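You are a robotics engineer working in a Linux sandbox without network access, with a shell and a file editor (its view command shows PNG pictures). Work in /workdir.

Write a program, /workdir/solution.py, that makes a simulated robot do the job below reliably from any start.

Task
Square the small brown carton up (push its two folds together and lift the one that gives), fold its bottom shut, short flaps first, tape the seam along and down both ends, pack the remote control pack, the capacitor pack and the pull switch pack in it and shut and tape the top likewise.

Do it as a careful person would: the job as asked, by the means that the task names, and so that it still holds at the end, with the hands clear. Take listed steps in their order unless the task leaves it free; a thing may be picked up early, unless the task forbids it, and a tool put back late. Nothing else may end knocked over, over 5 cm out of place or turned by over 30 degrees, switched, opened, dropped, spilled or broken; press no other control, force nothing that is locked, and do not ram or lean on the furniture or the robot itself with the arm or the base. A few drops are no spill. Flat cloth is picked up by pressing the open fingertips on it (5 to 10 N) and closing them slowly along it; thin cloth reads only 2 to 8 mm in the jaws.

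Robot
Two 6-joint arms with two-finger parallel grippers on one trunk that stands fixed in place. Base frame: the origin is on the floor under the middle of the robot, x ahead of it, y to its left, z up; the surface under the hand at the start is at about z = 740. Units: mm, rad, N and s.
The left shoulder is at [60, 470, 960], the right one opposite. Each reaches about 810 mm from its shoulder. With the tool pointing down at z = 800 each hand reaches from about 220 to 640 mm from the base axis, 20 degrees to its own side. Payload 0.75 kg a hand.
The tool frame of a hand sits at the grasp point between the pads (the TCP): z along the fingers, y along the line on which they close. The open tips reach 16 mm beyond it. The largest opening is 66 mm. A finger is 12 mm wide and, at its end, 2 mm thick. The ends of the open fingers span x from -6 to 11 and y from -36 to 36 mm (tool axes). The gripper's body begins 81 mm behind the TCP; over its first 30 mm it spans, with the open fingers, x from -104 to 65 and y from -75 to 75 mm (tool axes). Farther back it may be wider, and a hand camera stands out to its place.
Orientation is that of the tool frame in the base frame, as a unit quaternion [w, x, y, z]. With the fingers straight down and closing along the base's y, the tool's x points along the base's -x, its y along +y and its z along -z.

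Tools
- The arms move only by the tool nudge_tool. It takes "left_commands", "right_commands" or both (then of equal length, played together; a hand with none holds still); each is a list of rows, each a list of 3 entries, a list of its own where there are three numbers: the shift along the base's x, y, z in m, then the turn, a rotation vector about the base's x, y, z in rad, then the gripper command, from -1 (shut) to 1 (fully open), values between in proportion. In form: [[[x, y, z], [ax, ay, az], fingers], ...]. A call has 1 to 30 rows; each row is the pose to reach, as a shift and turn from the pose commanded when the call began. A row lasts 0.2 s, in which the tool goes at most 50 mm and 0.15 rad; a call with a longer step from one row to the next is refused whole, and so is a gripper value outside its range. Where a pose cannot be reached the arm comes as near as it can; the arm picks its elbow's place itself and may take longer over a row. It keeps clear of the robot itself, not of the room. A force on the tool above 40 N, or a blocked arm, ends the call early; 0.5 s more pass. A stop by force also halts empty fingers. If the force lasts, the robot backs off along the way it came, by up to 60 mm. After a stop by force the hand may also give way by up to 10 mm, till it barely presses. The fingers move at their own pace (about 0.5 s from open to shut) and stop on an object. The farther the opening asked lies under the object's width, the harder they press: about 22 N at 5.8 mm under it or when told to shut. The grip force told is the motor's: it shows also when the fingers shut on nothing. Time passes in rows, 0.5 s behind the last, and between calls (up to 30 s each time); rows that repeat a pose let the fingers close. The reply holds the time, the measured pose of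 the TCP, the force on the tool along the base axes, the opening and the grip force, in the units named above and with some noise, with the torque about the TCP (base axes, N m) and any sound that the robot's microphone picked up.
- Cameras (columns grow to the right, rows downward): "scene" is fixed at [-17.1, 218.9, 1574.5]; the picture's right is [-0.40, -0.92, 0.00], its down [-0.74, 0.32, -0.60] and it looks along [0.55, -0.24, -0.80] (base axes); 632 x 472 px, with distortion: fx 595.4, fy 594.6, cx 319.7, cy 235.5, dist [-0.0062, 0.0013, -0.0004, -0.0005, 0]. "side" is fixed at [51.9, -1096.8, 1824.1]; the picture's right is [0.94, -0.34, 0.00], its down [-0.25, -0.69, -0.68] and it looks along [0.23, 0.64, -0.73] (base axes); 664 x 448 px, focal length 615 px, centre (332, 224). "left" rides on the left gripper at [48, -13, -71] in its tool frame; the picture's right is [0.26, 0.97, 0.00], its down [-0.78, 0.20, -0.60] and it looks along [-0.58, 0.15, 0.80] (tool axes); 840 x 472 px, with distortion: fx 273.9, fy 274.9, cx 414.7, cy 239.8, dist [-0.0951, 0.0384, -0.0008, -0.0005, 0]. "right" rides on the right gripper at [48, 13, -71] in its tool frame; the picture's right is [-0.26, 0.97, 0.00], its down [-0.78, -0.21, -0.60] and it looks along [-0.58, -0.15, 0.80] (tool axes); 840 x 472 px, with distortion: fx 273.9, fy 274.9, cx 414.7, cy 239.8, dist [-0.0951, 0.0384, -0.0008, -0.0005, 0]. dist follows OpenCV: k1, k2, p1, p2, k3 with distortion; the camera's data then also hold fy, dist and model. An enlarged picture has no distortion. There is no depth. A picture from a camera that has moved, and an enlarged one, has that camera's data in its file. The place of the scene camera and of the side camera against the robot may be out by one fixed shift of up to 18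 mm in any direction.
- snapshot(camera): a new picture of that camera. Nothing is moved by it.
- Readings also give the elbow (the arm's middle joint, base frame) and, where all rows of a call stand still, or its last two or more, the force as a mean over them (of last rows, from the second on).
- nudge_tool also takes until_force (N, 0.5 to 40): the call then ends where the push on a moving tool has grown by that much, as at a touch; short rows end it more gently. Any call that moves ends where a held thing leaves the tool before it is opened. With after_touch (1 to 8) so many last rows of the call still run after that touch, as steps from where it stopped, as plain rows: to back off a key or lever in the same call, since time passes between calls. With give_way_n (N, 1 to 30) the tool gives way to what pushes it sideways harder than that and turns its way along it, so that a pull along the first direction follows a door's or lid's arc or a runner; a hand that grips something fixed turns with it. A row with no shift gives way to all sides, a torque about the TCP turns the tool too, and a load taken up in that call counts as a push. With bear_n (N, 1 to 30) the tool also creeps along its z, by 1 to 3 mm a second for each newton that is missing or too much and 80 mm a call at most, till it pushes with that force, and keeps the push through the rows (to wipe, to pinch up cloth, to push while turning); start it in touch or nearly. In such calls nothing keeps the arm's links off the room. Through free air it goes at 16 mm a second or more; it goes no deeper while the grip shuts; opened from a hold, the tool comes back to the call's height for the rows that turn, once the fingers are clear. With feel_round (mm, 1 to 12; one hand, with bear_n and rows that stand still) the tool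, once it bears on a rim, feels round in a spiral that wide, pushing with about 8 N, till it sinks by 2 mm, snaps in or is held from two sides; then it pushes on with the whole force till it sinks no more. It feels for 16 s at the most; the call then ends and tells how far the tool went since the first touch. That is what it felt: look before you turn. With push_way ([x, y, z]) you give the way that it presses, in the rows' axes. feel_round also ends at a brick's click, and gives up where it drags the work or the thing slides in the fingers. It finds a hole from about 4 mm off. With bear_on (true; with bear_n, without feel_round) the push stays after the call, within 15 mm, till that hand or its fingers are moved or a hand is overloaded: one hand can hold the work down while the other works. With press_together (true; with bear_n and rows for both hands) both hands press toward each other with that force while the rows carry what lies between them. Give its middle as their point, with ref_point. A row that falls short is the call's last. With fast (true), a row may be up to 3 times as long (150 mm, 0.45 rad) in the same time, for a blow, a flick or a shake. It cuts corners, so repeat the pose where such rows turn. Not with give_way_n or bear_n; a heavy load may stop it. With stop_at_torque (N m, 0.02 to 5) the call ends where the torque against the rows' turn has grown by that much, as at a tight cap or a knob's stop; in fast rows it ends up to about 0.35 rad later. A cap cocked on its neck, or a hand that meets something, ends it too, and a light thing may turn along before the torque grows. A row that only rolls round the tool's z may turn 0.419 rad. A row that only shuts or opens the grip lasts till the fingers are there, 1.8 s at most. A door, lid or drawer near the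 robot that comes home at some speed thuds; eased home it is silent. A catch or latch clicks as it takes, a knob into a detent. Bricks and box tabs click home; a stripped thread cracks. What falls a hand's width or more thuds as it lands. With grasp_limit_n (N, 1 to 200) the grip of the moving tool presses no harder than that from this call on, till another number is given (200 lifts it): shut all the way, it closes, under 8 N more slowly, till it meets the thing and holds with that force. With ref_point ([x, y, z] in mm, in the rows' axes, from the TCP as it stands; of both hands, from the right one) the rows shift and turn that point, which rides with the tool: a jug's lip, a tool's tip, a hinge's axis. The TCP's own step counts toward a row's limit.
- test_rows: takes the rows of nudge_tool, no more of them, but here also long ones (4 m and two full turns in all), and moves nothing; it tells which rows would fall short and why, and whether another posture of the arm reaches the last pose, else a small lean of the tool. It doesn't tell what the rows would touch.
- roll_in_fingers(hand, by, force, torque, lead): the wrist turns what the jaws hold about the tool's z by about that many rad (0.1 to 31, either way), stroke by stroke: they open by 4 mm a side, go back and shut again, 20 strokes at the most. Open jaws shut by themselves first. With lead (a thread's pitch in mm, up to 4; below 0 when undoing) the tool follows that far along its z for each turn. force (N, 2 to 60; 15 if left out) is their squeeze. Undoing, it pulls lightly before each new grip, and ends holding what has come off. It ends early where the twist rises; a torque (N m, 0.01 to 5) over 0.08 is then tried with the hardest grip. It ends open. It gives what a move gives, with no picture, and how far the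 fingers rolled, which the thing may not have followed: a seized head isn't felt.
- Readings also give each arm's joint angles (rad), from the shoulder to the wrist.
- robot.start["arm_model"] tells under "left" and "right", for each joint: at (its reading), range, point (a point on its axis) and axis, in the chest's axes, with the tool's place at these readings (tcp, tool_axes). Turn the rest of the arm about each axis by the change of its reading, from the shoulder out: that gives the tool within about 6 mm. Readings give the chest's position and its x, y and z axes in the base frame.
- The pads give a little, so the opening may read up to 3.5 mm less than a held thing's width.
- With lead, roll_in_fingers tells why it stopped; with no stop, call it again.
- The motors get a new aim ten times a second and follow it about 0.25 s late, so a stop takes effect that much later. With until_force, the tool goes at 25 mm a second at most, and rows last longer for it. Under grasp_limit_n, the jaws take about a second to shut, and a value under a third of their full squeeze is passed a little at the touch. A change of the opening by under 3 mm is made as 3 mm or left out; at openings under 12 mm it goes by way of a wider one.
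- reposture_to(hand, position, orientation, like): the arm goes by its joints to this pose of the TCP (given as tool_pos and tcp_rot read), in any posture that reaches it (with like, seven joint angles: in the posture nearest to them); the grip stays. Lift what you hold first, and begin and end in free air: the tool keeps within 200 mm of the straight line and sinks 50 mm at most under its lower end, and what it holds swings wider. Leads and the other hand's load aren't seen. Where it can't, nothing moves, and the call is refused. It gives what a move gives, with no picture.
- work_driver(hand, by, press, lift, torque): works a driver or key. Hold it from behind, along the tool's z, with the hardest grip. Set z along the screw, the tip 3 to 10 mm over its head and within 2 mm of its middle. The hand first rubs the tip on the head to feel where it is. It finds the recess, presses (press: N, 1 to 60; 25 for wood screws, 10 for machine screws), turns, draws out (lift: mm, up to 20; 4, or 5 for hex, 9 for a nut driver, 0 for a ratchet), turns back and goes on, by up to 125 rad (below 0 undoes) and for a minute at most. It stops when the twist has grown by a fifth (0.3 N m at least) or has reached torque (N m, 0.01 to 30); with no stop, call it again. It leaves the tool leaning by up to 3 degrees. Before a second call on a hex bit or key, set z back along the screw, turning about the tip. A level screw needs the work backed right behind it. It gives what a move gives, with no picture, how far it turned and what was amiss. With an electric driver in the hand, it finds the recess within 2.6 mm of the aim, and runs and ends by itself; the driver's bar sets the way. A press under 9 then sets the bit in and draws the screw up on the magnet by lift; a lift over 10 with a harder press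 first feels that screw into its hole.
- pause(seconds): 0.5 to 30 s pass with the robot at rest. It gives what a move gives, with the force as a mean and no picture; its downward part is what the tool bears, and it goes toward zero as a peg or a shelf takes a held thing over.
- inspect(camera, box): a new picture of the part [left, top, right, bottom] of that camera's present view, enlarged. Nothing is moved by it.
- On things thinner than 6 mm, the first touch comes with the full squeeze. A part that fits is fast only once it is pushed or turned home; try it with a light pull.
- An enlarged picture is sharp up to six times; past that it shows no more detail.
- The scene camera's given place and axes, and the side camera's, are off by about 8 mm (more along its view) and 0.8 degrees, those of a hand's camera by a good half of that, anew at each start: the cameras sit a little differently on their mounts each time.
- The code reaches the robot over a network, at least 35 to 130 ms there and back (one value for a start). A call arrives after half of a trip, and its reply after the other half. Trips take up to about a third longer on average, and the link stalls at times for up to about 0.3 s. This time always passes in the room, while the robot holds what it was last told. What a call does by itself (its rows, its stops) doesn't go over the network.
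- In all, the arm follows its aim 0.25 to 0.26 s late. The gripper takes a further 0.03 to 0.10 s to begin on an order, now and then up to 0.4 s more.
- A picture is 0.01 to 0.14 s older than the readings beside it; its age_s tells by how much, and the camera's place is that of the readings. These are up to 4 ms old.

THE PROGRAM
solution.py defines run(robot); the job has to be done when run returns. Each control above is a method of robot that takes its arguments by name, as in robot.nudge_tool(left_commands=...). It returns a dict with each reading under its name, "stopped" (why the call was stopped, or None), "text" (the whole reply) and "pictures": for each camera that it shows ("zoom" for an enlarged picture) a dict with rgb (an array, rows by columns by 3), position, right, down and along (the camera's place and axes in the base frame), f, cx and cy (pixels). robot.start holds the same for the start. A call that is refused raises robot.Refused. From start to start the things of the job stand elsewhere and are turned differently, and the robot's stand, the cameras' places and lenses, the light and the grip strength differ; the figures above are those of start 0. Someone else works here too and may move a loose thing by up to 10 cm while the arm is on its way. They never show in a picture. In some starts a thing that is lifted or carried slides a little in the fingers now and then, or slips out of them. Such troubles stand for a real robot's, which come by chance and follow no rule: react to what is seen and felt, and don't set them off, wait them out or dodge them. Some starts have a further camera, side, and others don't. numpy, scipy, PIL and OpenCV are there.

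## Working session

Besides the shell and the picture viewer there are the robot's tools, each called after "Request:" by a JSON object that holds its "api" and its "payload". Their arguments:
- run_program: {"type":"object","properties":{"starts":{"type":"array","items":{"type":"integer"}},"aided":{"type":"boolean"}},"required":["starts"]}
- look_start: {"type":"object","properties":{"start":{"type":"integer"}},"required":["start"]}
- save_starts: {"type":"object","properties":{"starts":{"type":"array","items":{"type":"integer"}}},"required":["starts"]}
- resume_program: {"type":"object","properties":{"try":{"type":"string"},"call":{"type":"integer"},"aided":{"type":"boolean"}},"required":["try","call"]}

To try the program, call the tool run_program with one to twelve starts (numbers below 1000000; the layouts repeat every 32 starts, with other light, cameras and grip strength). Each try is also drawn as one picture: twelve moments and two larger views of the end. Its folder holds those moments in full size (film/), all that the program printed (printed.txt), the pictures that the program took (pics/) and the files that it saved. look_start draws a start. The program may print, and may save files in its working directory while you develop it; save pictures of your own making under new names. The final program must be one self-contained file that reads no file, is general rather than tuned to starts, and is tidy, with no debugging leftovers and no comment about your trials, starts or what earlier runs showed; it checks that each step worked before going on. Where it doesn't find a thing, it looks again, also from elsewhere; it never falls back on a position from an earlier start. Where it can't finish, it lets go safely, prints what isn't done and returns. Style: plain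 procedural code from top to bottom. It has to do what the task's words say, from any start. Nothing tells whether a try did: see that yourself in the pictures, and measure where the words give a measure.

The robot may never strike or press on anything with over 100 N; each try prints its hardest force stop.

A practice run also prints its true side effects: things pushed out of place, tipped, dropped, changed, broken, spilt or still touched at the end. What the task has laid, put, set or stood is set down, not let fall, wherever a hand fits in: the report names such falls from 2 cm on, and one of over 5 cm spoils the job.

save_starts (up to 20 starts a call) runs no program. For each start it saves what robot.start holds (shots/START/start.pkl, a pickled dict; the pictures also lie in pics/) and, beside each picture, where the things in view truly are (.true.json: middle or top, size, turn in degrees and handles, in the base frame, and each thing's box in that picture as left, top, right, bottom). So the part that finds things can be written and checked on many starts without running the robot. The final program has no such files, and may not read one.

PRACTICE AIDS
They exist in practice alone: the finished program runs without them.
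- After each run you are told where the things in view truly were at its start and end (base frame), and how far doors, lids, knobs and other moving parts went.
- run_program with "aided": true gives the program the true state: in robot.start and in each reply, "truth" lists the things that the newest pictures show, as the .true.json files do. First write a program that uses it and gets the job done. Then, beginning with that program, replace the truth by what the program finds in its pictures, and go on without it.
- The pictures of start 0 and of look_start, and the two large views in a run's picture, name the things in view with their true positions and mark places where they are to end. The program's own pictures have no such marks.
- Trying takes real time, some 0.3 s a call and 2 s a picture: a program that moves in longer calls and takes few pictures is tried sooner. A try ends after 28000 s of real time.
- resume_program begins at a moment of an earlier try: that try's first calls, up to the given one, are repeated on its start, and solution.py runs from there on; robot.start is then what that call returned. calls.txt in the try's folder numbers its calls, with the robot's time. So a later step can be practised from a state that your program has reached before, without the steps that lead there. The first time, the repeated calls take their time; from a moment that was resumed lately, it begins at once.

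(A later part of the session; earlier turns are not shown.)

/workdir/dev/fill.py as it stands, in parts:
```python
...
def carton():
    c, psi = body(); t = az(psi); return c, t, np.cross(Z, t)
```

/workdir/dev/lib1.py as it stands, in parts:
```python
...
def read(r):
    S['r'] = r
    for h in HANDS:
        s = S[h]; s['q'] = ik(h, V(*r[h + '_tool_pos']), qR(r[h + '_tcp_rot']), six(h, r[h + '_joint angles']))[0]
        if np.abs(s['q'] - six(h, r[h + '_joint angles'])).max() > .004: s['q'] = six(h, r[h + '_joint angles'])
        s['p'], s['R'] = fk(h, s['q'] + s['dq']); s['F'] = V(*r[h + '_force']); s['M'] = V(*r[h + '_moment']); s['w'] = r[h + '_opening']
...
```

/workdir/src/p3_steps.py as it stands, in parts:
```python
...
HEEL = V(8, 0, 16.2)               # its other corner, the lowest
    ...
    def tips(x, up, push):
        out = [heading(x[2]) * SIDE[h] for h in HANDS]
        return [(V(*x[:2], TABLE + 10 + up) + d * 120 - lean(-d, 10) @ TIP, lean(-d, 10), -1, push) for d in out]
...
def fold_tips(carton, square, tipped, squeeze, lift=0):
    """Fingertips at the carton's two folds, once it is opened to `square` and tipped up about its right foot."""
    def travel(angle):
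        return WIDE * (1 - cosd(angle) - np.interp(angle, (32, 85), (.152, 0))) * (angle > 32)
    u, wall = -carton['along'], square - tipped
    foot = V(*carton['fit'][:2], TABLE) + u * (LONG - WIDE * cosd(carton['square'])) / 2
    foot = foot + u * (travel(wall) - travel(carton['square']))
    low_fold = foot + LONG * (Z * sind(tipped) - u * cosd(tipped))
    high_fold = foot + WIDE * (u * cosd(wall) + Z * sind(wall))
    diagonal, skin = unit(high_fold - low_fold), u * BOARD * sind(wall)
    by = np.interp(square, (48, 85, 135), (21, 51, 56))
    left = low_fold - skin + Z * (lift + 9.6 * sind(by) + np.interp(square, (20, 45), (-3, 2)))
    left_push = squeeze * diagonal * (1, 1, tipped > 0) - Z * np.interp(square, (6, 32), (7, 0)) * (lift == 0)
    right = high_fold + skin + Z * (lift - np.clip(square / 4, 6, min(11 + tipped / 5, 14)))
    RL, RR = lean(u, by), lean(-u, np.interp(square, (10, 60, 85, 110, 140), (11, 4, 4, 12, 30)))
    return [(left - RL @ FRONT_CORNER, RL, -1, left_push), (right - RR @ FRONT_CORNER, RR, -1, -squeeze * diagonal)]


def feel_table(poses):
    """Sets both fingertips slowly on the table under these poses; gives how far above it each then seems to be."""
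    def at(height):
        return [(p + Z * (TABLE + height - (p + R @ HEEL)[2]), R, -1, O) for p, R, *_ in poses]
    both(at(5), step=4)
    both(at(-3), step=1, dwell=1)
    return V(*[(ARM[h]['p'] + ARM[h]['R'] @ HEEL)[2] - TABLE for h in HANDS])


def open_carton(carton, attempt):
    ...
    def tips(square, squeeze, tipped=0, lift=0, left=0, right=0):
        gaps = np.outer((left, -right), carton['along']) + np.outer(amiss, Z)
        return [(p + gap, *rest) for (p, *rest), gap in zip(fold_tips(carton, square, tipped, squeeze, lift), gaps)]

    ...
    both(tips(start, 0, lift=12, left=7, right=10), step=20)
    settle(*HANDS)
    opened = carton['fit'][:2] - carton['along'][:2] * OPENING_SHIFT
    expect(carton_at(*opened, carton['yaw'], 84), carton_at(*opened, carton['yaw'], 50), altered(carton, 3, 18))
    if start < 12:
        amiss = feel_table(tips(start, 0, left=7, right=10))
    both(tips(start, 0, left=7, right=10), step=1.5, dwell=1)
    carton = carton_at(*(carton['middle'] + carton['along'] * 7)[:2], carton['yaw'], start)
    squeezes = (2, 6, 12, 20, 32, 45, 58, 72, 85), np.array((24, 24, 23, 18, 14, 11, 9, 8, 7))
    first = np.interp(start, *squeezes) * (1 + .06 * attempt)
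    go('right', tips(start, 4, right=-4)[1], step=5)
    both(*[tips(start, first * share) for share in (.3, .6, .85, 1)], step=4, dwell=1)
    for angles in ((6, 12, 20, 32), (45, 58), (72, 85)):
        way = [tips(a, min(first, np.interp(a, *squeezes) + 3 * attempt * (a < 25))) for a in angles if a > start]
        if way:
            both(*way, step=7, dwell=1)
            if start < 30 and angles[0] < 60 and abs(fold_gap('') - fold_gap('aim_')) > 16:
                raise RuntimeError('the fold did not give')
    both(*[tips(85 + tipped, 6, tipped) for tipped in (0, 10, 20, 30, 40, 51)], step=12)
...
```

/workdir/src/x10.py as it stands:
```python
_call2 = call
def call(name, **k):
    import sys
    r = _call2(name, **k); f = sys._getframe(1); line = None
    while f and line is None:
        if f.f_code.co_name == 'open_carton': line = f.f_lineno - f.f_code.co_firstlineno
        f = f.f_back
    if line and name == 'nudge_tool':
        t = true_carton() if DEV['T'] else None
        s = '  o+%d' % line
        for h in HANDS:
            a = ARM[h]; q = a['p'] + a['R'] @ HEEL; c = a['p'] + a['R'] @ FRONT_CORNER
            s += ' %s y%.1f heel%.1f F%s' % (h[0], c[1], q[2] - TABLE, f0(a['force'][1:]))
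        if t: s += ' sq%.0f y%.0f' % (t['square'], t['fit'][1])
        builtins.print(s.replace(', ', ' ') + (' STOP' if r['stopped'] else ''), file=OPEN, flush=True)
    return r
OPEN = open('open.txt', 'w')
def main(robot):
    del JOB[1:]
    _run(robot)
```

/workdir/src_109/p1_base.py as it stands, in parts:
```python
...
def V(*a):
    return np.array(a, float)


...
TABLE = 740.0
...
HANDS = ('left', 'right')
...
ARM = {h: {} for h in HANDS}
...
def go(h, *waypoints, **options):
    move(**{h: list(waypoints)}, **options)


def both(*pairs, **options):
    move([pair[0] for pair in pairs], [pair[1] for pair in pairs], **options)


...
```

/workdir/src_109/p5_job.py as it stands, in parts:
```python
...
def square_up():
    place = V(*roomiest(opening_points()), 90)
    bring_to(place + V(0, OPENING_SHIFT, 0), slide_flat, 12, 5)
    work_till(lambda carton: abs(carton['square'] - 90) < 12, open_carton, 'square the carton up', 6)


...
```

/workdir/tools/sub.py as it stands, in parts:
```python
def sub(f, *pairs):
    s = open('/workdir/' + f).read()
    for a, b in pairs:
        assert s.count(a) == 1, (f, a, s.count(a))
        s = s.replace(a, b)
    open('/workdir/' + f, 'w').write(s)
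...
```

Request:
{"api": "run_program", "payload": {"starts": [165,136,148,168,140], "aided": true}}

```text
start 165: the program ran to its end; ended at 196 s after 104 calls; force stops 1, the hardest at 53 N; side effects: none; picture: runs/112_start165/film.png
truly, at the start (base frame, mm): small brown carton middle [325.0, 88.0, 742.0], turned -89.0 degrees; remote control pack middle [506.0, -50.0, 755.0], turned -89.0 degrees; small brown carton inside top [281.0, 87.0, 818.0], turned -89.0 degrees; capacitor pack middle [541.0, -272.0, 759.0], turned -97.0 degrees; pull switch pack middle [444.0, -271.0, 757.0], turned -91.0 degrees; small brown carton right wall middle [328.0, -98.0, 744.0], turned to 2.0 degrees (shut 90.0, open 0.0); small brown carton back wall middle [327.0, -62.0, 751.0], turned to 178.0 degrees (shut 90.0, open 0.0); small brown carton right bottom flap middle [243.0, -99.0, 744.0], turned to -0.0 degrees (shut 90.0, open 0.0); small brown carton back bottom flap middle [238.0, -63.0, 751.0], turned to 0.0 degrees (shut 90.0, open 0.0); small brown carton left bottom flap middle [240.0, 122.0, 748.0], turned to 0.0 degrees (shut 90.0, open 0.0); small brown carton right top flap middle [412.0, -96.0, 744.0], turned to -0.0 degrees (shut 90.0, open 0.0); small brown carton left wall middle [325.0, 123.0, 748.0], turned to 2.0 degrees (shut 90.0, open 0.0); small brown carton back top flap middle [416.0, -61.0, 751.0], turned to 0.0 degrees (shut 90.0, open 0.0); small brown carton front bottom flap middle [236.0, 86.0, 742.0], turned to 0.0 degrees (shut 90.0, open 0.0); small brown carton left top flap middle [410.0, 124.0, 748.0], turned to 0.0 degrees (shut 90.0, open 0.0); small brown carton front top flap middle [414.0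, 89.0, 742.0], turned to 0.0 degrees (shut 90.0, open 0.0)
truly, at the end (base frame, mm): small brown carton middle [303.0, -84.0, 742.0], turned -89.0 degrees; remote control pack middle [506.0, -50.0, 755.0], turned -89.0 degrees; small brown carton inside top [259.0, -85.0, 818.0], turned -89.0 degrees; capacitor pack middle [541.0, -272.0, 759.0], turned -97.0 degrees; pull switch pack middle [444.0, -271.0, 757.0], turned -91.0 degrees; small brown carton right wall middle [305.0, -193.0, 819.0], turned to 92.1 degrees (shut 90.0, open 0.0); small brown carton right top flap middle [390.0, -192.0, 819.0], turned to 0.0 degrees (shut 90.0, open 0.0); small brown carton right bottom flap middle [220.0, -195.0, 819.0], turned to 0.0 degrees (shut 90.0, open 0.0); red tape gun middle [336.0, 307.0, 769.0], turned 7.0 degrees; small brown carton back wall middle [303.0, -79.0, 895.0], turned to 87.9 degrees (shut 90.0, open 0.0); small brown carton back top flap middle [392.0, -77.0, 895.0], turned to 0.0 degrees (shut 90.0, open 0.0); small brown carton back bottom flap middle [214.0, -80.0, 895.0], turned to 0.0 degrees (shut 90.0, open 0.0); small brown carton left wall middle [302.0, 30.0, 819.0], turned to 92.1 degrees (shut 90.0, open 0.0); small brown carton left top flap middle [387.0, 32.0, 819.0], turned to 0.0 degrees (shut 90.0, open 0.0); small brown carton front top flap middle [392.0, -83.0, 742.0], turned to 0.2 degrees (shut 90.0, open 0.0); small brown carton left bottom flap middle [217.0, 29.0, 819.0], turned to 0.0 degrees (shut 90.0, open 0.0)
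truly, parts that move: small brown carton right wall turns from 90 (shut) to 0 (open) degrees: 2 at the start, 2 to 135 on the way, 92.1 at the end; small brown carton back wall turns from 90 (shut) to 0 (open) degrees: 178 at the start, 45 to 178 on the way, 87.9 at the end; small brown carton right bottom flap turns from 90 (shut) to 0 (open) degrees: -0 at the start, -0 to -0 on the way, 0 at the end; small brown carton back bottom flap turns from 90 (shut) to 0 (open) degrees: 0 at the start, 0 to 0 on the way, 0 at the end; small brown carton left bottom flap turns from 90 (shut) to 0 (open) degrees: 0 at the start, 0 to 0 on the way, 0 at the end; small brown carton right top flap turns from 90 (shut) to 0 (open) degrees: -0 at the start, -0 to -0 on the way, 0 at the end; small brown carton left wall turns from 90 (shut) to 0 (open) degrees: 2 at the start, 2 to 135 on the way, 92.1 at the end; small brown carton back top flap turns from 90 (shut) to 0 (open) degrees: 0 at the start, 0 to 0 on the way, 0 at the end

start 136: the program ran to its end; ended at 162 s after 84 calls; force stops 0; side effects: none; picture: runs/112_start136/film.png
truly, at the start (base frame, mm): small brown carton middle [417.0, 63.0, 742.0], turned -98.0 degrees; remote control pack middle [571.0, -67.0, 755.0], turned -87.0 degrees; small brown carton inside top [373.0, 69.0, 818.0], turned -98.0 degrees; capacitor pack middle [565.0, -237.0, 759.0], turned -79.0 degrees; pull switch pack middle [446.0, -290.0, 757.0], turned -82.0 degrees; small brown carton right wall middle [391.0, -120.0, 744.0], turned to 2.0 degrees (shut 90.0, open 0.0); small brown carton back wall middle [396.0, -85.0, 751.0], turned to 178.0 degrees (shut 90.0, open 0.0); small brown carton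 right bottom flap middle [307.0, -108.0, 744.0], turned to -0.0 degrees (shut 90.0, open 0.0); small brown carton right top flap middle [476.0, -131.0, 744.0], turned to -0.0 degrees (shut 90.0, open 0.0); small brown carton back bottom flap middle [308.0, -73.0, 751.0], turned to 0.0 degrees (shut 90.0, open 0.0); small brown carton back top flap middle [484.0, -97.0, 751.0], turned to 0.0 degrees (shut 90.0, open 0.0); small brown carton left bottom flap middle [337.0, 110.0, 748.0], turned to 0.0 degrees (shut 90.0, open 0.0); small brown carton front bottom flap middle [329.0, 76.0, 742.0], turned to 0.0 degrees (shut 90.0, open 0.0); small brown carton left wall middle [421.0, 98.0, 748.0], turned to 2.0 degrees (shut 90.0, open 0.0); small brown carton left top flap middle [506.0, 87.0, 748.0], turned to 0.0 degrees (shut 90.0, open 0.0); small brown carton front top flap middle [505.0, 51.0, 742.0], turned to 0.0 degrees (shut 90.0, open 0.0)
truly, at the end (base frame, mm): small brown carton middle [330.0, -17.0, 742.0], turned -91.0 degrees; remote control pack middle [571.0, -67.0, 755.0], turned -87.0 degrees; small brown carton inside top [286.0, -16.0, 818.0], turned -91.0 degrees; capacitor pack middle [565.0, -237.0, 759.0], turned -79.0 degrees; pull switch pack middle [446.0, -290.0, 757.0], turned -82.0 degrees; small brown carton right wall middle [327.0, -138.0, 818.0], turned to 83.2 degrees (shut 90.0, open 0.0); red tape gun middle [424.0, 331.0, 769.0], turned 0.0 degrees; small brown carton right top flap middle [412.0, -140.0, 818.0], turned to -0.0 degrees (shut 90.0, open 0.0); small brown carton right bottom flap middle [243.0, -136.0, 818.0], turned to -0.0 degrees (shut 90.0, open 0.0); small brown carton back wall middle [330.0, -35.0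, 894.0], turned to 96.8 degrees (shut 90.0, open 0.0); small brown carton left wall middle [333.0, 86.0, 818.0], turned to 83.2 degrees (shut 90.0, open 0.0); small brown carton back top flap middle [419.0, -37.0, 894.0], turned to 0.0 degrees (shut 90.0, open 0.0); small brown carton back bottom flap middle [241.0, -33.0, 894.0], turned to 0.0 degrees (shut 90.0, open 0.0); small brown carton left top flap middle [418.0, 84.0, 818.0], turned to 0.0 degrees (shut 90.0, open 0.0); small brown carton left bottom flap middle [248.0, 88.0, 818.0], turned to 0.0 degrees (shut 90.0, open 0.0); small brown carton front top flap middle [419.0, -19.0, 742.0], turned to 0.0 degrees (shut 90.0, open 0.0)
truly, parts that move: small brown carton right wall turns from 90 (shut) to 0 (open) degrees: 2 at the start, 2 to 135 on the way, 83.2 at the end; small brown carton back wall turns from 90 (shut) to 0 (open) degrees: 178 at the start, 45 to 178 on the way, 96.8 at the end; small brown carton right bottom flap turns from 90 (shut) to 0 (open) degrees: -0 at the start, -0 to -0 on the way, -0 at the end; small brown carton right top flap turns from 90 (shut) to 0 (open) degrees: -0 at the start, -0 to -0 on the way, -0 at the end; small brown carton back bottom flap turns from 90 (shut) to 0 (open) degrees: 0 at the start, 0 to 0 on the way, 0 at the end; small brown carton back top flap turns from 90 (shut) to 0 (open) degrees: 0 at the start, 0 to 0 on the way, 0 at the end; small brown carton left bottom flap turns from 90 (shut) to 0 (open) degrees: 0 at the start, 0 to 0 on the way, 0 at the end; small brown carton front bottom flap turns from 90 (shut) to 0 (open) degrees: 0 at the start, 0 to 0 on the way, 0 at the end

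start 148: the program ran to its end; ended at 208 s after 108 calls; force stops 0; side effects: none; picture: runs/112_start148/film.png
truly, at the start (base frame, mm): small brown carton middle [428.0, 215.0, 742.0], turned -90.0 degrees; remote control pack middle [623.0, 60.0, 755.0], turned -91.0 degrees; small brown carton inside top [383.0, 215.0, 818.0], turned -90.0 degrees; capacitor pack middle [623.0, -115.0, 759.0], turned -88.0 degrees; pull switch pack middle [533.0, -125.0, 757.0], turned -91.0 degrees; small brown carton left bottom flap middle [343.0, 250.0, 748.0], turned to 0.0 degrees (shut 90.0, open 0.0); small brown carton front bottom flap middle [339.0, 215.0, 742.0], turned to 0.0 degrees (shut 90.0, open 0.0); small brown carton left wall middle [428.0, 250.0, 748.0], turned to 2.0 degrees (shut 90.0, open 0.0); small brown carton back bottom flap middle [339.0, 65.0, 751.0], turned to 0.0 degrees (shut 90.0, open 0.0); small brown carton left top flap middle [513.0, 250.0, 748.0], turned to 0.0 degrees (shut 90.0, open 0.0); small brown carton front top flap middle [517.0, 215.0, 742.0], turned to 0.0 degrees (shut 90.0, open 0.0); small brown carton back wall middle [428.0, 65.0, 751.0], turned to 178.0 degrees (shut 90.0, open 0.0); small brown carton back top flap middle [517.0, 65.0, 751.0], turned to 0.0 degrees (shut 90.0, open 0.0); red tape gun middle [468.0, 455.0, 769.0], turned 10.0 degrees
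truly, at the end (base frame, mm): small brown carton middle [368.0, -12.0, 742.0], turned -88.0 degrees; remote control pack middle [623.0, 60.0, 755.0], turned -91.0 degrees; capacitor pack middle [623.0, -115.0, 759.0], turned -88.0 degrees; pull switch pack middle [533.0, -125.0, 757.0], turned -91.0 degrees; small brown carton right wall middle [371.0, -121.0, 819.0], turned to 92.1 degrees (shut 90.0, open 0.0); small brown carton right bottom flap middle [286.0, -123.0, 819.0], turned to 0.4 degrees (shut 90.0, open 0.0); small brown carton left wall middle [364.0, 103.0, 819.0], turned to 92.1 degrees (shut 90.0, open 0.0); small brown carton left bottom flap middle [280.0, 100.0, 819.0], turned to -0.0 degrees (shut 90.0, open 0.0); small brown carton right top flap middle [456.0, -119.0, 819.0], turned to 0.1 degrees (shut 90.0, open 0.0); small brown carton left top flap middle [449.0, 105.0, 819.0], turned to 0.2 degrees (shut 90.0, open 0.0); red tape gun middle [468.0, 455.0, 769.0], turned 10.0 degrees; small brown carton back wall middle [367.0, -6.0, 895.0], turned to 87.9 degrees (shut 90.0, open 0.0); small brown carton back bottom flap middle [279.0, -9.0, 895.0], turned to -0.0 degrees (shut 90.0, open 0.0); small brown carton back top flap middle [456.0, -4.0, 895.0], turned to 0.0 degrees (shut 90.0, open 0.0); small brown carton front bottom flap middle [279.0, -15.0, 742.0], turned to 0.4 degrees (shut 90.0, open 0.0); blue plug middle [654.0, -358.0, 746.0], turned 179.0 degrees
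truly, parts that move: small brown carton left bottom flap turns from 90 (shut) to 0 (open) degrees: 0 at the start, 0 to 0 on the way, -0 at the end; small brown carton front bottom flap turns from 90 (shut) to 0 (open) degrees: 0 at the start, 0 to 0.4 on the way, 0.4 at the end; small brown carton left wall turns from 90 (shut) to 0 (open) degrees: 2 at the start, 2 to 135 on the way, 92.1 at the end; small brown carton back bottom flap turns from 90 (shut) to 0 (open) degrees: 0 at the start, 0 to 0 on the way, -0 at the end; small brown carton left top flap turns from 90 (shut) to 0 (open) degrees: 0 at the start, 0 to 0.2 on the way, 0.2 at the end; small brown carton front top flap turns from 90 (shut) to 0 (open) degrees: 0 at the start, 0 to 0.4 on the way, 0.4 at the end; small brown carton back wall turns from 90 (shut) to 0 (open) degrees: 178 at the start, 45 to 178 on the way, 87.9 at the end; small brown carton back top flap turns from 90 (shut) to 0 (open) degrees: 0 at the start, 0 to 0 on the way, 0 at the end

start 168: the program ran to its end; ended at 158 s after 84 calls; force stops 0; side effects: none; picture: runs/112_start168/film.png
truly, at the start (base frame, mm): small brown carton middle [417.0, 63.0, 742.0], turned -98.0 degrees; remote control pack middle [571.0, -67.0, 755.0], turned -87.0 degrees; small brown carton inside top [373.0, 69.0, 818.0], turned -98.0 degrees; capacitor pack middle [565.0, -237.0, 759.0], turned -79.0 degrees; pull switch pack middle [446.0, -291.0, 757.0], turned -82.0 degrees; small brown carton right wall middle [391.0, -120.0, 744.0], turned to 2.0 degrees (shut 90.0, open 0.0); small brown carton back wall middle [396.0, -85.0, 751.0], turned to 178.0 degrees (shut 90.0, open 0.0); small brown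 carton right bottom flap middle [307.0, -108.0, 744.0], turned to -0.0 degrees (shut 90.0, open 0.0); small brown carton right top flap middle [476.0, -132.0, 744.0], turned to -0.0 degrees (shut 90.0, open 0.0); small brown carton back bottom flap middle [308.0, -73.0, 751.0], turned to 0.0 degrees (shut 90.0, open 0.0); small brown carton back top flap middle [484.0, -97.0, 751.0], turned to 0.0 degrees (shut 90.0, open 0.0); small brown carton left bottom flap middle [337.0, 110.0, 748.0], turned to 0.0 degrees (shut 90.0, open 0.0); small brown carton front bottom flap middle [329.0, 75.0, 742.0], turned to 0.0 degrees (shut 90.0, open 0.0); small brown carton left wall middle [422.0, 98.0, 748.0], turned to 2.0 degrees (shut 90.0, open 0.0); small brown carton left top flap middle [506.0, 86.0, 748.0], turned to 0.0 degrees (shut 90.0, open 0.0); small brown carton front top flap middle [505.0, 51.0, 742.0], turned to 0.0 degrees (shut 90.0, open 0.0)
truly, at the end (base frame, mm): small brown carton middle [318.0, -20.0, 742.0], turned -90.0 degrees; remote control pack middle [571.0, -67.0, 755.0], turned -87.0 degrees; small brown carton inside top [273.0, -20.0, 818.0], turned -90.0 degrees; capacitor pack middle [565.0, -237.0, 759.0], turned -79.0 degrees; pull switch pack middle [446.0, -291.0, 757.0], turned -82.0 degrees; red tape gun middle [424.0, 331.0, 769.0], turned 0.0 degrees; small brown carton right wall middle [319.0, -129.0, 819.0], turned to 92.1 degrees (shut 90.0, open 0.0); small brown carton right top flap middle [403.0, -128.0, 819.0], turned to 0.0 degrees (shut 90.0, open 0.0); small brown carton right bottom flap middle [234.0, -129.0, 819.0], turned to 0.1 degrees (shut 90.0, open 0.0); small brown carton left wall middle [317.0,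 95.0, 819.0], turned to 92.1 degrees (shut 90.0, open 0.0); small brown carton left top flap middle [402.0, 96.0, 819.0], turned to -0.0 degrees (shut 90.0, open 0.0); small brown carton back wall middle [318.0, -14.0, 895.0], turned to 87.9 degrees (shut 90.0, open 0.0); small brown carton left bottom flap middle [232.0, 94.0, 819.0], turned to -0.0 degrees (shut 90.0, open 0.0); small brown carton back top flap middle [406.0, -13.0, 895.0], turned to 0.0 degrees (shut 90.0, open 0.0); small brown carton back bottom flap middle [229.0, -15.0, 895.0], turned to 0.0 degrees (shut 90.0, open 0.0); small brown carton front top flap middle [407.0, -19.0, 742.0], turned to 0.3 degrees (shut 90.0, open 0.0)
truly, parts that move: small brown carton right wall turns from 90 (shut) to 0 (open) degrees: 2 at the start, 2 to 135 on the way, 92.1 at the end; small brown carton back wall turns from 90 (shut) to 0 (open) degrees: 178 at the start, 45 to 178 on the way, 87.9 at the end; small brown carton right bottom flap turns from 90 (shut) to 0 (open) degrees: -0 at the start, -0 to 0.1 on the way, 0.1 at the end; small brown carton right top flap turns from 90 (shut) to 0 (open) degrees: -0 at the start, -0 to -0 on the way, 0 at the end; small brown carton back bottom flap turns from 90 (shut) to 0 (open) degrees: 0 at the start, 0 to 0 on the way, 0 at the end; small brown carton back top flap turns from 90 (shut) to 0 (open) degrees: 0 at the start, 0 to 0 on the way, 0 at the end; small brown carton left bottom flap turns from 90 (shut) to 0 (open) degrees: 0 at the start, 0 to 0 on the way, -0 at the end; small brown carton front bottom flap turns from 90 (shut) to 0 (open) degrees: 0 at the start, 0 to 0.2 on the way, 0.2 at the end

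start 140: the program ran to its end; ended at 159 s after 83 calls; force stops 0; side effects: none; picture: runs/112_start140/film.png
truly, at the start (base frame, mm): small brown carton middle [414.0, 132.0, 742.0], turned -106.0 degrees; remote control pack middle [558.0, -71.0, 755.0], turned -90.0 degrees; small brown carton inside top [372.0, 144.0, 818.0], turned -106.0 degrees; capacitor pack middle [596.0, -249.0, 759.0], turned -61.0 degrees; pull switch pack middle [483.0, -245.0, 757.0], turned -115.0 degrees; small brown carton left bottom flap middle [343.0, 189.0, 748.0], turned to 0.0 degrees (shut 90.0, open 0.0); small brown carton left wall middle [424.0, 165.0, 748.0], turned to 2.0 degrees (shut 90.0, open 0.0); small brown carton front bottom flap middle [329.0, 156.0, 742.0], turned to 0.0 degrees (shut 90.0, open 0.0); small brown carton right top flap middle [444.0, -70.0, 744.0], turned to -0.0 degrees (shut 90.0, open 0.0); small brown carton right wall middle [363.0, -46.0, 744.0], turned to 2.0 degrees (shut 90.0, open 0.0); small brown carton back top flap middle [458.0, -37.0, 751.0], turned to 0.0 degrees (shut 90.0, open 0.0); small brown carton back wall middle [373.0, -12.0, 751.0], turned to 178.0 degrees (shut 90.0, open 0.0); small brown carton left top flap middle [506.0, 142.0, 748.0], turned to 0.0 degrees (shut 90.0, open 0.0); small brown carton right bottom flap middle [281.0, -22.0, 744.0], turned to -0.0 degrees (shut 90.0, open 0.0); small brown carton front top flap middle [500.0, 107.0, 742.0], turned to 0.0 degrees (shut 90.0, open 0.0); red tape gun middle [419.0, 377.0, 769.0], turned 11.0 degrees
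truly, at the end (base frame, mm): small brown carton middle [346.0, -34.0, 742.0], turned -90.0 degrees; remote control pack middle [558.0, -71.0, 755.0], turned -90.0 degrees; small brown carton inside top [302.0, -34.0, 818.0], turned -90.0 degrees; capacitor pack middle [596.0, -249.0, 759.0], turned -61.0 degrees; pull switch pack middle [483.0, -245.0, 757.0], turned -115.0 degrees; small brown carton right wall middle [347.0, -143.0, 819.0], turned to 92.1 degrees (shut 90.0, open 0.0); small brown carton right bottom flap middle [262.0, -143.0, 819.0], turned to 0.0 degrees (shut 90.0, open 0.0); small brown carton right top flap middle [432.0, -142.0, 819.0], turned to 0.0 degrees (shut 90.0, open 0.0); red tape gun middle [419.0, 377.0, 769.0], turned 11.0 degrees; small brown carton back wall middle [346.0, -28.0, 895.0], turned to 87.9 degrees (shut 90.0, open 0.0); small brown carton left wall middle [346.0, 81.0, 819.0], turned to 92.1 degrees (shut 90.0, open 0.0); small brown carton back bottom flap middle [257.0, -28.0, 895.0], turned to 0.0 degrees (shut 90.0, open 0.0); small brown carton left bottom flap middle [261.0, 80.0, 819.0], turned to -0.0 degrees (shut 90.0, open 0.0); small brown carton back top flap middle [435.0, -27.0, 895.0], turned to 0.0 degrees (shut 90.0, open 0.0); small brown carton left top flap middle [430.0, 82.0, 819.0], turned to -0.0 degrees (shut 90.0, open 0.0); small brown carton front bottom flap middle [257.0, -34.0, 742.0], turned to 0.0 degrees (shut 90.0, open 0.0)
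truly, parts that move: small brown carton left bottom flap turns from 90 (shut) to 0 (open) degrees: 0 at the start, 0 to 0 on the way, -0 at the end; small brown carton left wall turns from 90 (shut) to 0 (open) degrees: 2 at the start, 2 to 135 on the way, 92.1 at the end; small brown carton front bottom flap turns from 90 (shut) to 0 (open) degrees: 0 at the start, 0 to 0 on the way, 0 at the end; small brown carton right top flap turns from 90 (shut) to 0 (open) degrees: -0 at the start, -0 to -0 on the way, 0 at the end; small brown carton right wall turns from 90 (shut) to 0 (open) degrees: 2 at the start, 2 to 135 on the way, 92.1 at the end; small brown carton back top flap turns from 90 (shut) to 0 (open) degrees: 0 at the start, 0 to 0 on the way, 0 at the end; small brown carton back wall turns from 90 (shut) to 0 (open) degrees: 178 at the start, 45 to 178 on the way, 87.9 at the end; small brown carton left top flap turns from 90 (shut) to 0 (open) degrees: 0 at the start, 0 to 0 on the way, -0 at the end
```

```bash
cd /workdir; for r in 165 148; do echo == $r; sed -n '4,20p' runs/112_start$r/open.txt | cut -c3-; grep -E "While" runs/112_start$r/log.txt; done; for r in 136 168 140; do echo == $r; sed -n '5,12p' runs/112_start$r/open.txt | cut -c3-; done
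```

```text
== 165
o+15 l y188.1 heel4.9 F[2 3] r y-200.3 heel4.6 F[0 2] sq2 y-6
o+15 l y187.5 heel1.4 F[10 21] r y-200.5 heel1.0 F[-8 26] sq2 y-6
o+16 l y187.2 heel1.2 F[3 22] r y-200.4 heel1.1 F[-3 7] sq2 y-6
o+20 l y186.7 heel1.4 F[0 1] r y-198.7 heel1.5 F[0 8] sq2 y-6 STOP
o+9 l y235.2 heel310.3 F[0 1] r y-254.6 heel285.6 F[2 0] sq2 y-6
o+9 l y190.4 heel66.7 F[2 2] r y-254.3 heel286.1 F[1 0] sq2 y-6
o+10 l y188.6 heel9.4 F[0 2] r y-199.7 heel10.9 F[1 2] sq2 y-6
o+15 l y189.0 heel4.5 F[2 2] r y-199.9 heel4.6 F[1 2] sq2 y-6
o+15 l y188.7 heel1.6 F[13 24] r y-200.2 heel1.1 F[-7 25] sq2 y-6
o+16 l y188.7 heel1.4 F[5 24] r y-200.4 heel1.2 F[3 -2] sq2 y-6
o+20 l y188.7 heel1.4 F[4 20] r y-185.6 heel1.4 F[-14 14] sq2 y1
o+21 l y188.8 heel1.6 F[30 1] r y-182.8 heel1.4 F[-28 -2] sq2 y4
o+25 l y189.3 heel1.4 F[8 -4] r y-163.3 heel72.9 F[-14 0] sq32 y14
o+25 l y133.7 heel3.3 F[13 2] r y-174.6 heel123.3 F[-10 6] sq59 y-19
o+25 l y51.1 heel5.4 F[7 2] r y-181.2 heel142.7 F[2 5] sq91 y-62
o+28 l y-28.2 heel174.7 F[5 -2] r y-184.2 heel132.1 F[0 -3] sq125 y-106
o+30 l y27.2 heel5.2 F[3 3] r y-186.2 heel138.1 F[-5 0] sq98 y-76
While trying to square the carton up: an arm was stopped: stopped in row 5 (right hand): the force on the tool passed its limit at 53 N (the readings are from after the stop); the commanded pose is now the measured one
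== 148
o+11 l y276.8 heel8.8 F[1 4] r y-109.9 heel6.5 F[-4 3] sq2 y84
o+15 l y277.0 heel4.8 F[0 3] r y-108.4 heel4.6 F[-3 3] sq2 y84
o+15 l y277.3 heel1.2 F[14 31] r y-108.1 heel-0.2 F[-7 9] sq2 y84
o+16 l y277.5 heel1.2 F[3 30] r y-107.9 heel-0.1 F[-12 16] sq2 y84
o+20 l y277.5 heel1.2 F[4 26] r y-94.2 heel-0.1 F[-16 16] sq2 y92
o+21 l y277.1 heel1.5 F[26 7] r y-92.9 heel0.5 F[-28 1] sq2 y93
o+25 l y279.7 heel1.7 F[13 -2] r y-84.2 heel65.4 F[-18 -1] sq13 y99
o+25 l y243.0 heel1.9 F[26 8] r y-108.7 heel114.4 F[-20 4] sq20 y69
o+9 l y248.2 heel310.0 F[-1 -1] r y-252.9 heel313.9 F[0 0] sq2 y68
o+9 l y263.4 heel67.1 F[2 2] r y-253.3 heel314.5 F[0 0] sq2 y68
o+10 l y262.5 heel8.9 F[1 3] r y-127.7 heel7.0 F[0 2] sq2 y68
o+11 l y259.8 heel8.5 F[2 1] r y-125.5 heel7.9 F[-4 2] sq2 y68
o+15 l y257.8 heel5.1 F[1 4] r y-124.2 heel7.2 F[-1 2] sq2 y68
o+15 l y258.2 heel1.5 F[9 24] r y-124.3 heel-0.1 F[-6 6] sq2 y68
o+16 l y258.4 heel1.5 F[1 21] r y-124.1 heel-0.1 F[-8 13] sq2 y68
o+20 l y258.5 heel1.5 F[1 20] r y-112.2 heel0.1 F[-17 13] sq2 y74
o+21 l y258.3 heel1.8 F[26 6] r y-111.8 heel0.6 F[-28 -1] sq2 y75
While trying to square the carton up: the fold did not give
== 136
o+15 l y248.2 heel6.7 F[1 2] r y-136.4 heel8.9 F[-1 3] sq2 y56
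o+15 l y247.1 heel1.6 F[6 14] r y-136.9 heel-1.2 F[-2 2] sq2 y56
o+16 l y247.3 heel1.4 F[-6 8] r y-138.2 heel0.9 F[1 -4] sq2 y56
o+20 l y248.8 heel0.9 F[1 16] r y-124.2 heel0.7 F[-15 7] sq2 y64
o+21 l y249.1 heel1.5 F[26 3] r y-122.7 heel1.6 F[-26 -1] sq2 y65
o+25 l y251.7 heel1.4 F[10 -6] r y-103.5 heel70.3 F[-15 0] sq30 y75
o+25 l y197.5 heel2.4 F[13 2] r y-112.9 heel122.5 F[-9 6] sq56 y43
o+25 l y118.9 heel3.3 F[10 2] r y-120.8 heel149.8 F[-1 14] sq86 y0
== 168
o+15 l y252.2 heel5.9 F[1 3] r y-133.5 heel6.4 F[-3 2] sq2 y59
o+15 l y251.9 heel2.1 F[12 27] r y-132.8 heel-0.0 F[-10 13] sq2 y59
o+16 l y251.9 heel2.1 F[1 18] r y-132.7 heel0.1 F[-10 17] sq2 y59
o+20 l y251.9 heel2.0 F[2 20] r y-120.0 heel0.3 F[-18 16] sq2 y67
o+21 l y252.1 heel2.5 F[25 2] r y-119.6 heel0.7 F[-29 -1] sq2 y68
o+25 l y254.1 heel2.3 F[10 -4] r y-98.5 heel72.9 F[-15 2] sq32 y79
o+25 l y201.4 heel3.1 F[12 2] r y-108.3 heel122.2 F[-9 5] sq58 y48
o+25 l y116.3 heel4.8 F[7 3] r y-115.3 heel142.4 F[2 4] sq91 y4
== 140
o+15 l y238.8 heel5.6 F[1 3] r y-147.7 heel4.0 F[0 2] sq2 y48
o+15 l y238.2 heel0.9 F[6 14] r y-147.7 heel1.7 F[-6 16] sq2 y48
o+16 l y238.3 heel0.9 F[0 19] r y-147.6 heel1.8 F[2 -2] sq2 y48
o+20 l y239.3 heel0.8 F[2 20] r y-133.1 heel1.6 F[-18 10] sq2 y53
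o+21 l y240.5 heel0.7 F[26 5] r y-132.5 heel1.5 F[-28 -2] sq2 y54
o+25 l y241.4 heel0.7 F[9 -4] r y-112.3 heel73.5 F[-15 2] sq32 y65
o+25 l y188.2 heel2.4 F[12 1] r y-120.8 heel123.4 F[-8 4] sq59 y34
o+25 l y105.0 heel3.8 F[6 2] r y-126.2 heel143.5 F[3 5] sq91 y-9
```

```bash
cd /workdir && python - <<'E'
exec(open('/workdir/tools/sub.py').read())
sub('src/p3_steps.py',
("np.clip(square / 4, 6, min(11 + tipped / 5, 14))", "np.clip(square / 3, 2.5, min(12 + tipped / 5, 14))"),
("np.interp(square, (20, 45), (-3, 2))", "np.interp(square, (20, 45), (-2, 3))"),
('''    """Sets both fingertips slowly on the table under these poses; gives how far above it each then seems to be."""
    def at(height):
        return [(p + Z * (TABLE + height - (p + R @ HEEL)[2]), R, -1, O) for p, R, *_ in poses]
    both(at(5), step=4)
    both(at(-3), step=1, dwell=1)
    return V(*[(ARM[h]['p'] + ARM[h]['R'] @ HEEL)[2] - TABLE for h in HANDS])
''', '''    """Sets both fingertips slowly on the table under these poses; gives the heights to aim at for a bare touch."""
    def at(heights):
        return [(V(*p[:2], TABLE + height - (R @ HEEL)[2]), R, -1, O) for (p, R, *_), height in zip(poses, heights)]

    def heels():
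        return V(*[(ARM[h]['p'] + ARM[h]['R'] @ HEEL)[2] - TABLE for h in HANDS])
    both(at((6, 6)), step=3)
    above_aim = heels() - 6
    both(at(-2 - above_aim), step=1, dwell=1)
    return heels() - above_aim
'''),
("go('right', tips(start, 4, right=-4)[1], step=5)", "go('right', tips(start, 4, right=-4)[1], step=3)"),
("np.array((24, 24, 23, 18, 14, 11, 9, 8, 7))", "np.array((23, 23, 22, 18, 14, 11, 9, 8, 7))"))
sub('src/p5_job.py', ("abs(carton['square'] - 90) < 12", "abs(carton['square'] - 90) < 7"))
E
tools/b.sh src/dev1.py src/x10.py
```

```text
ok
```

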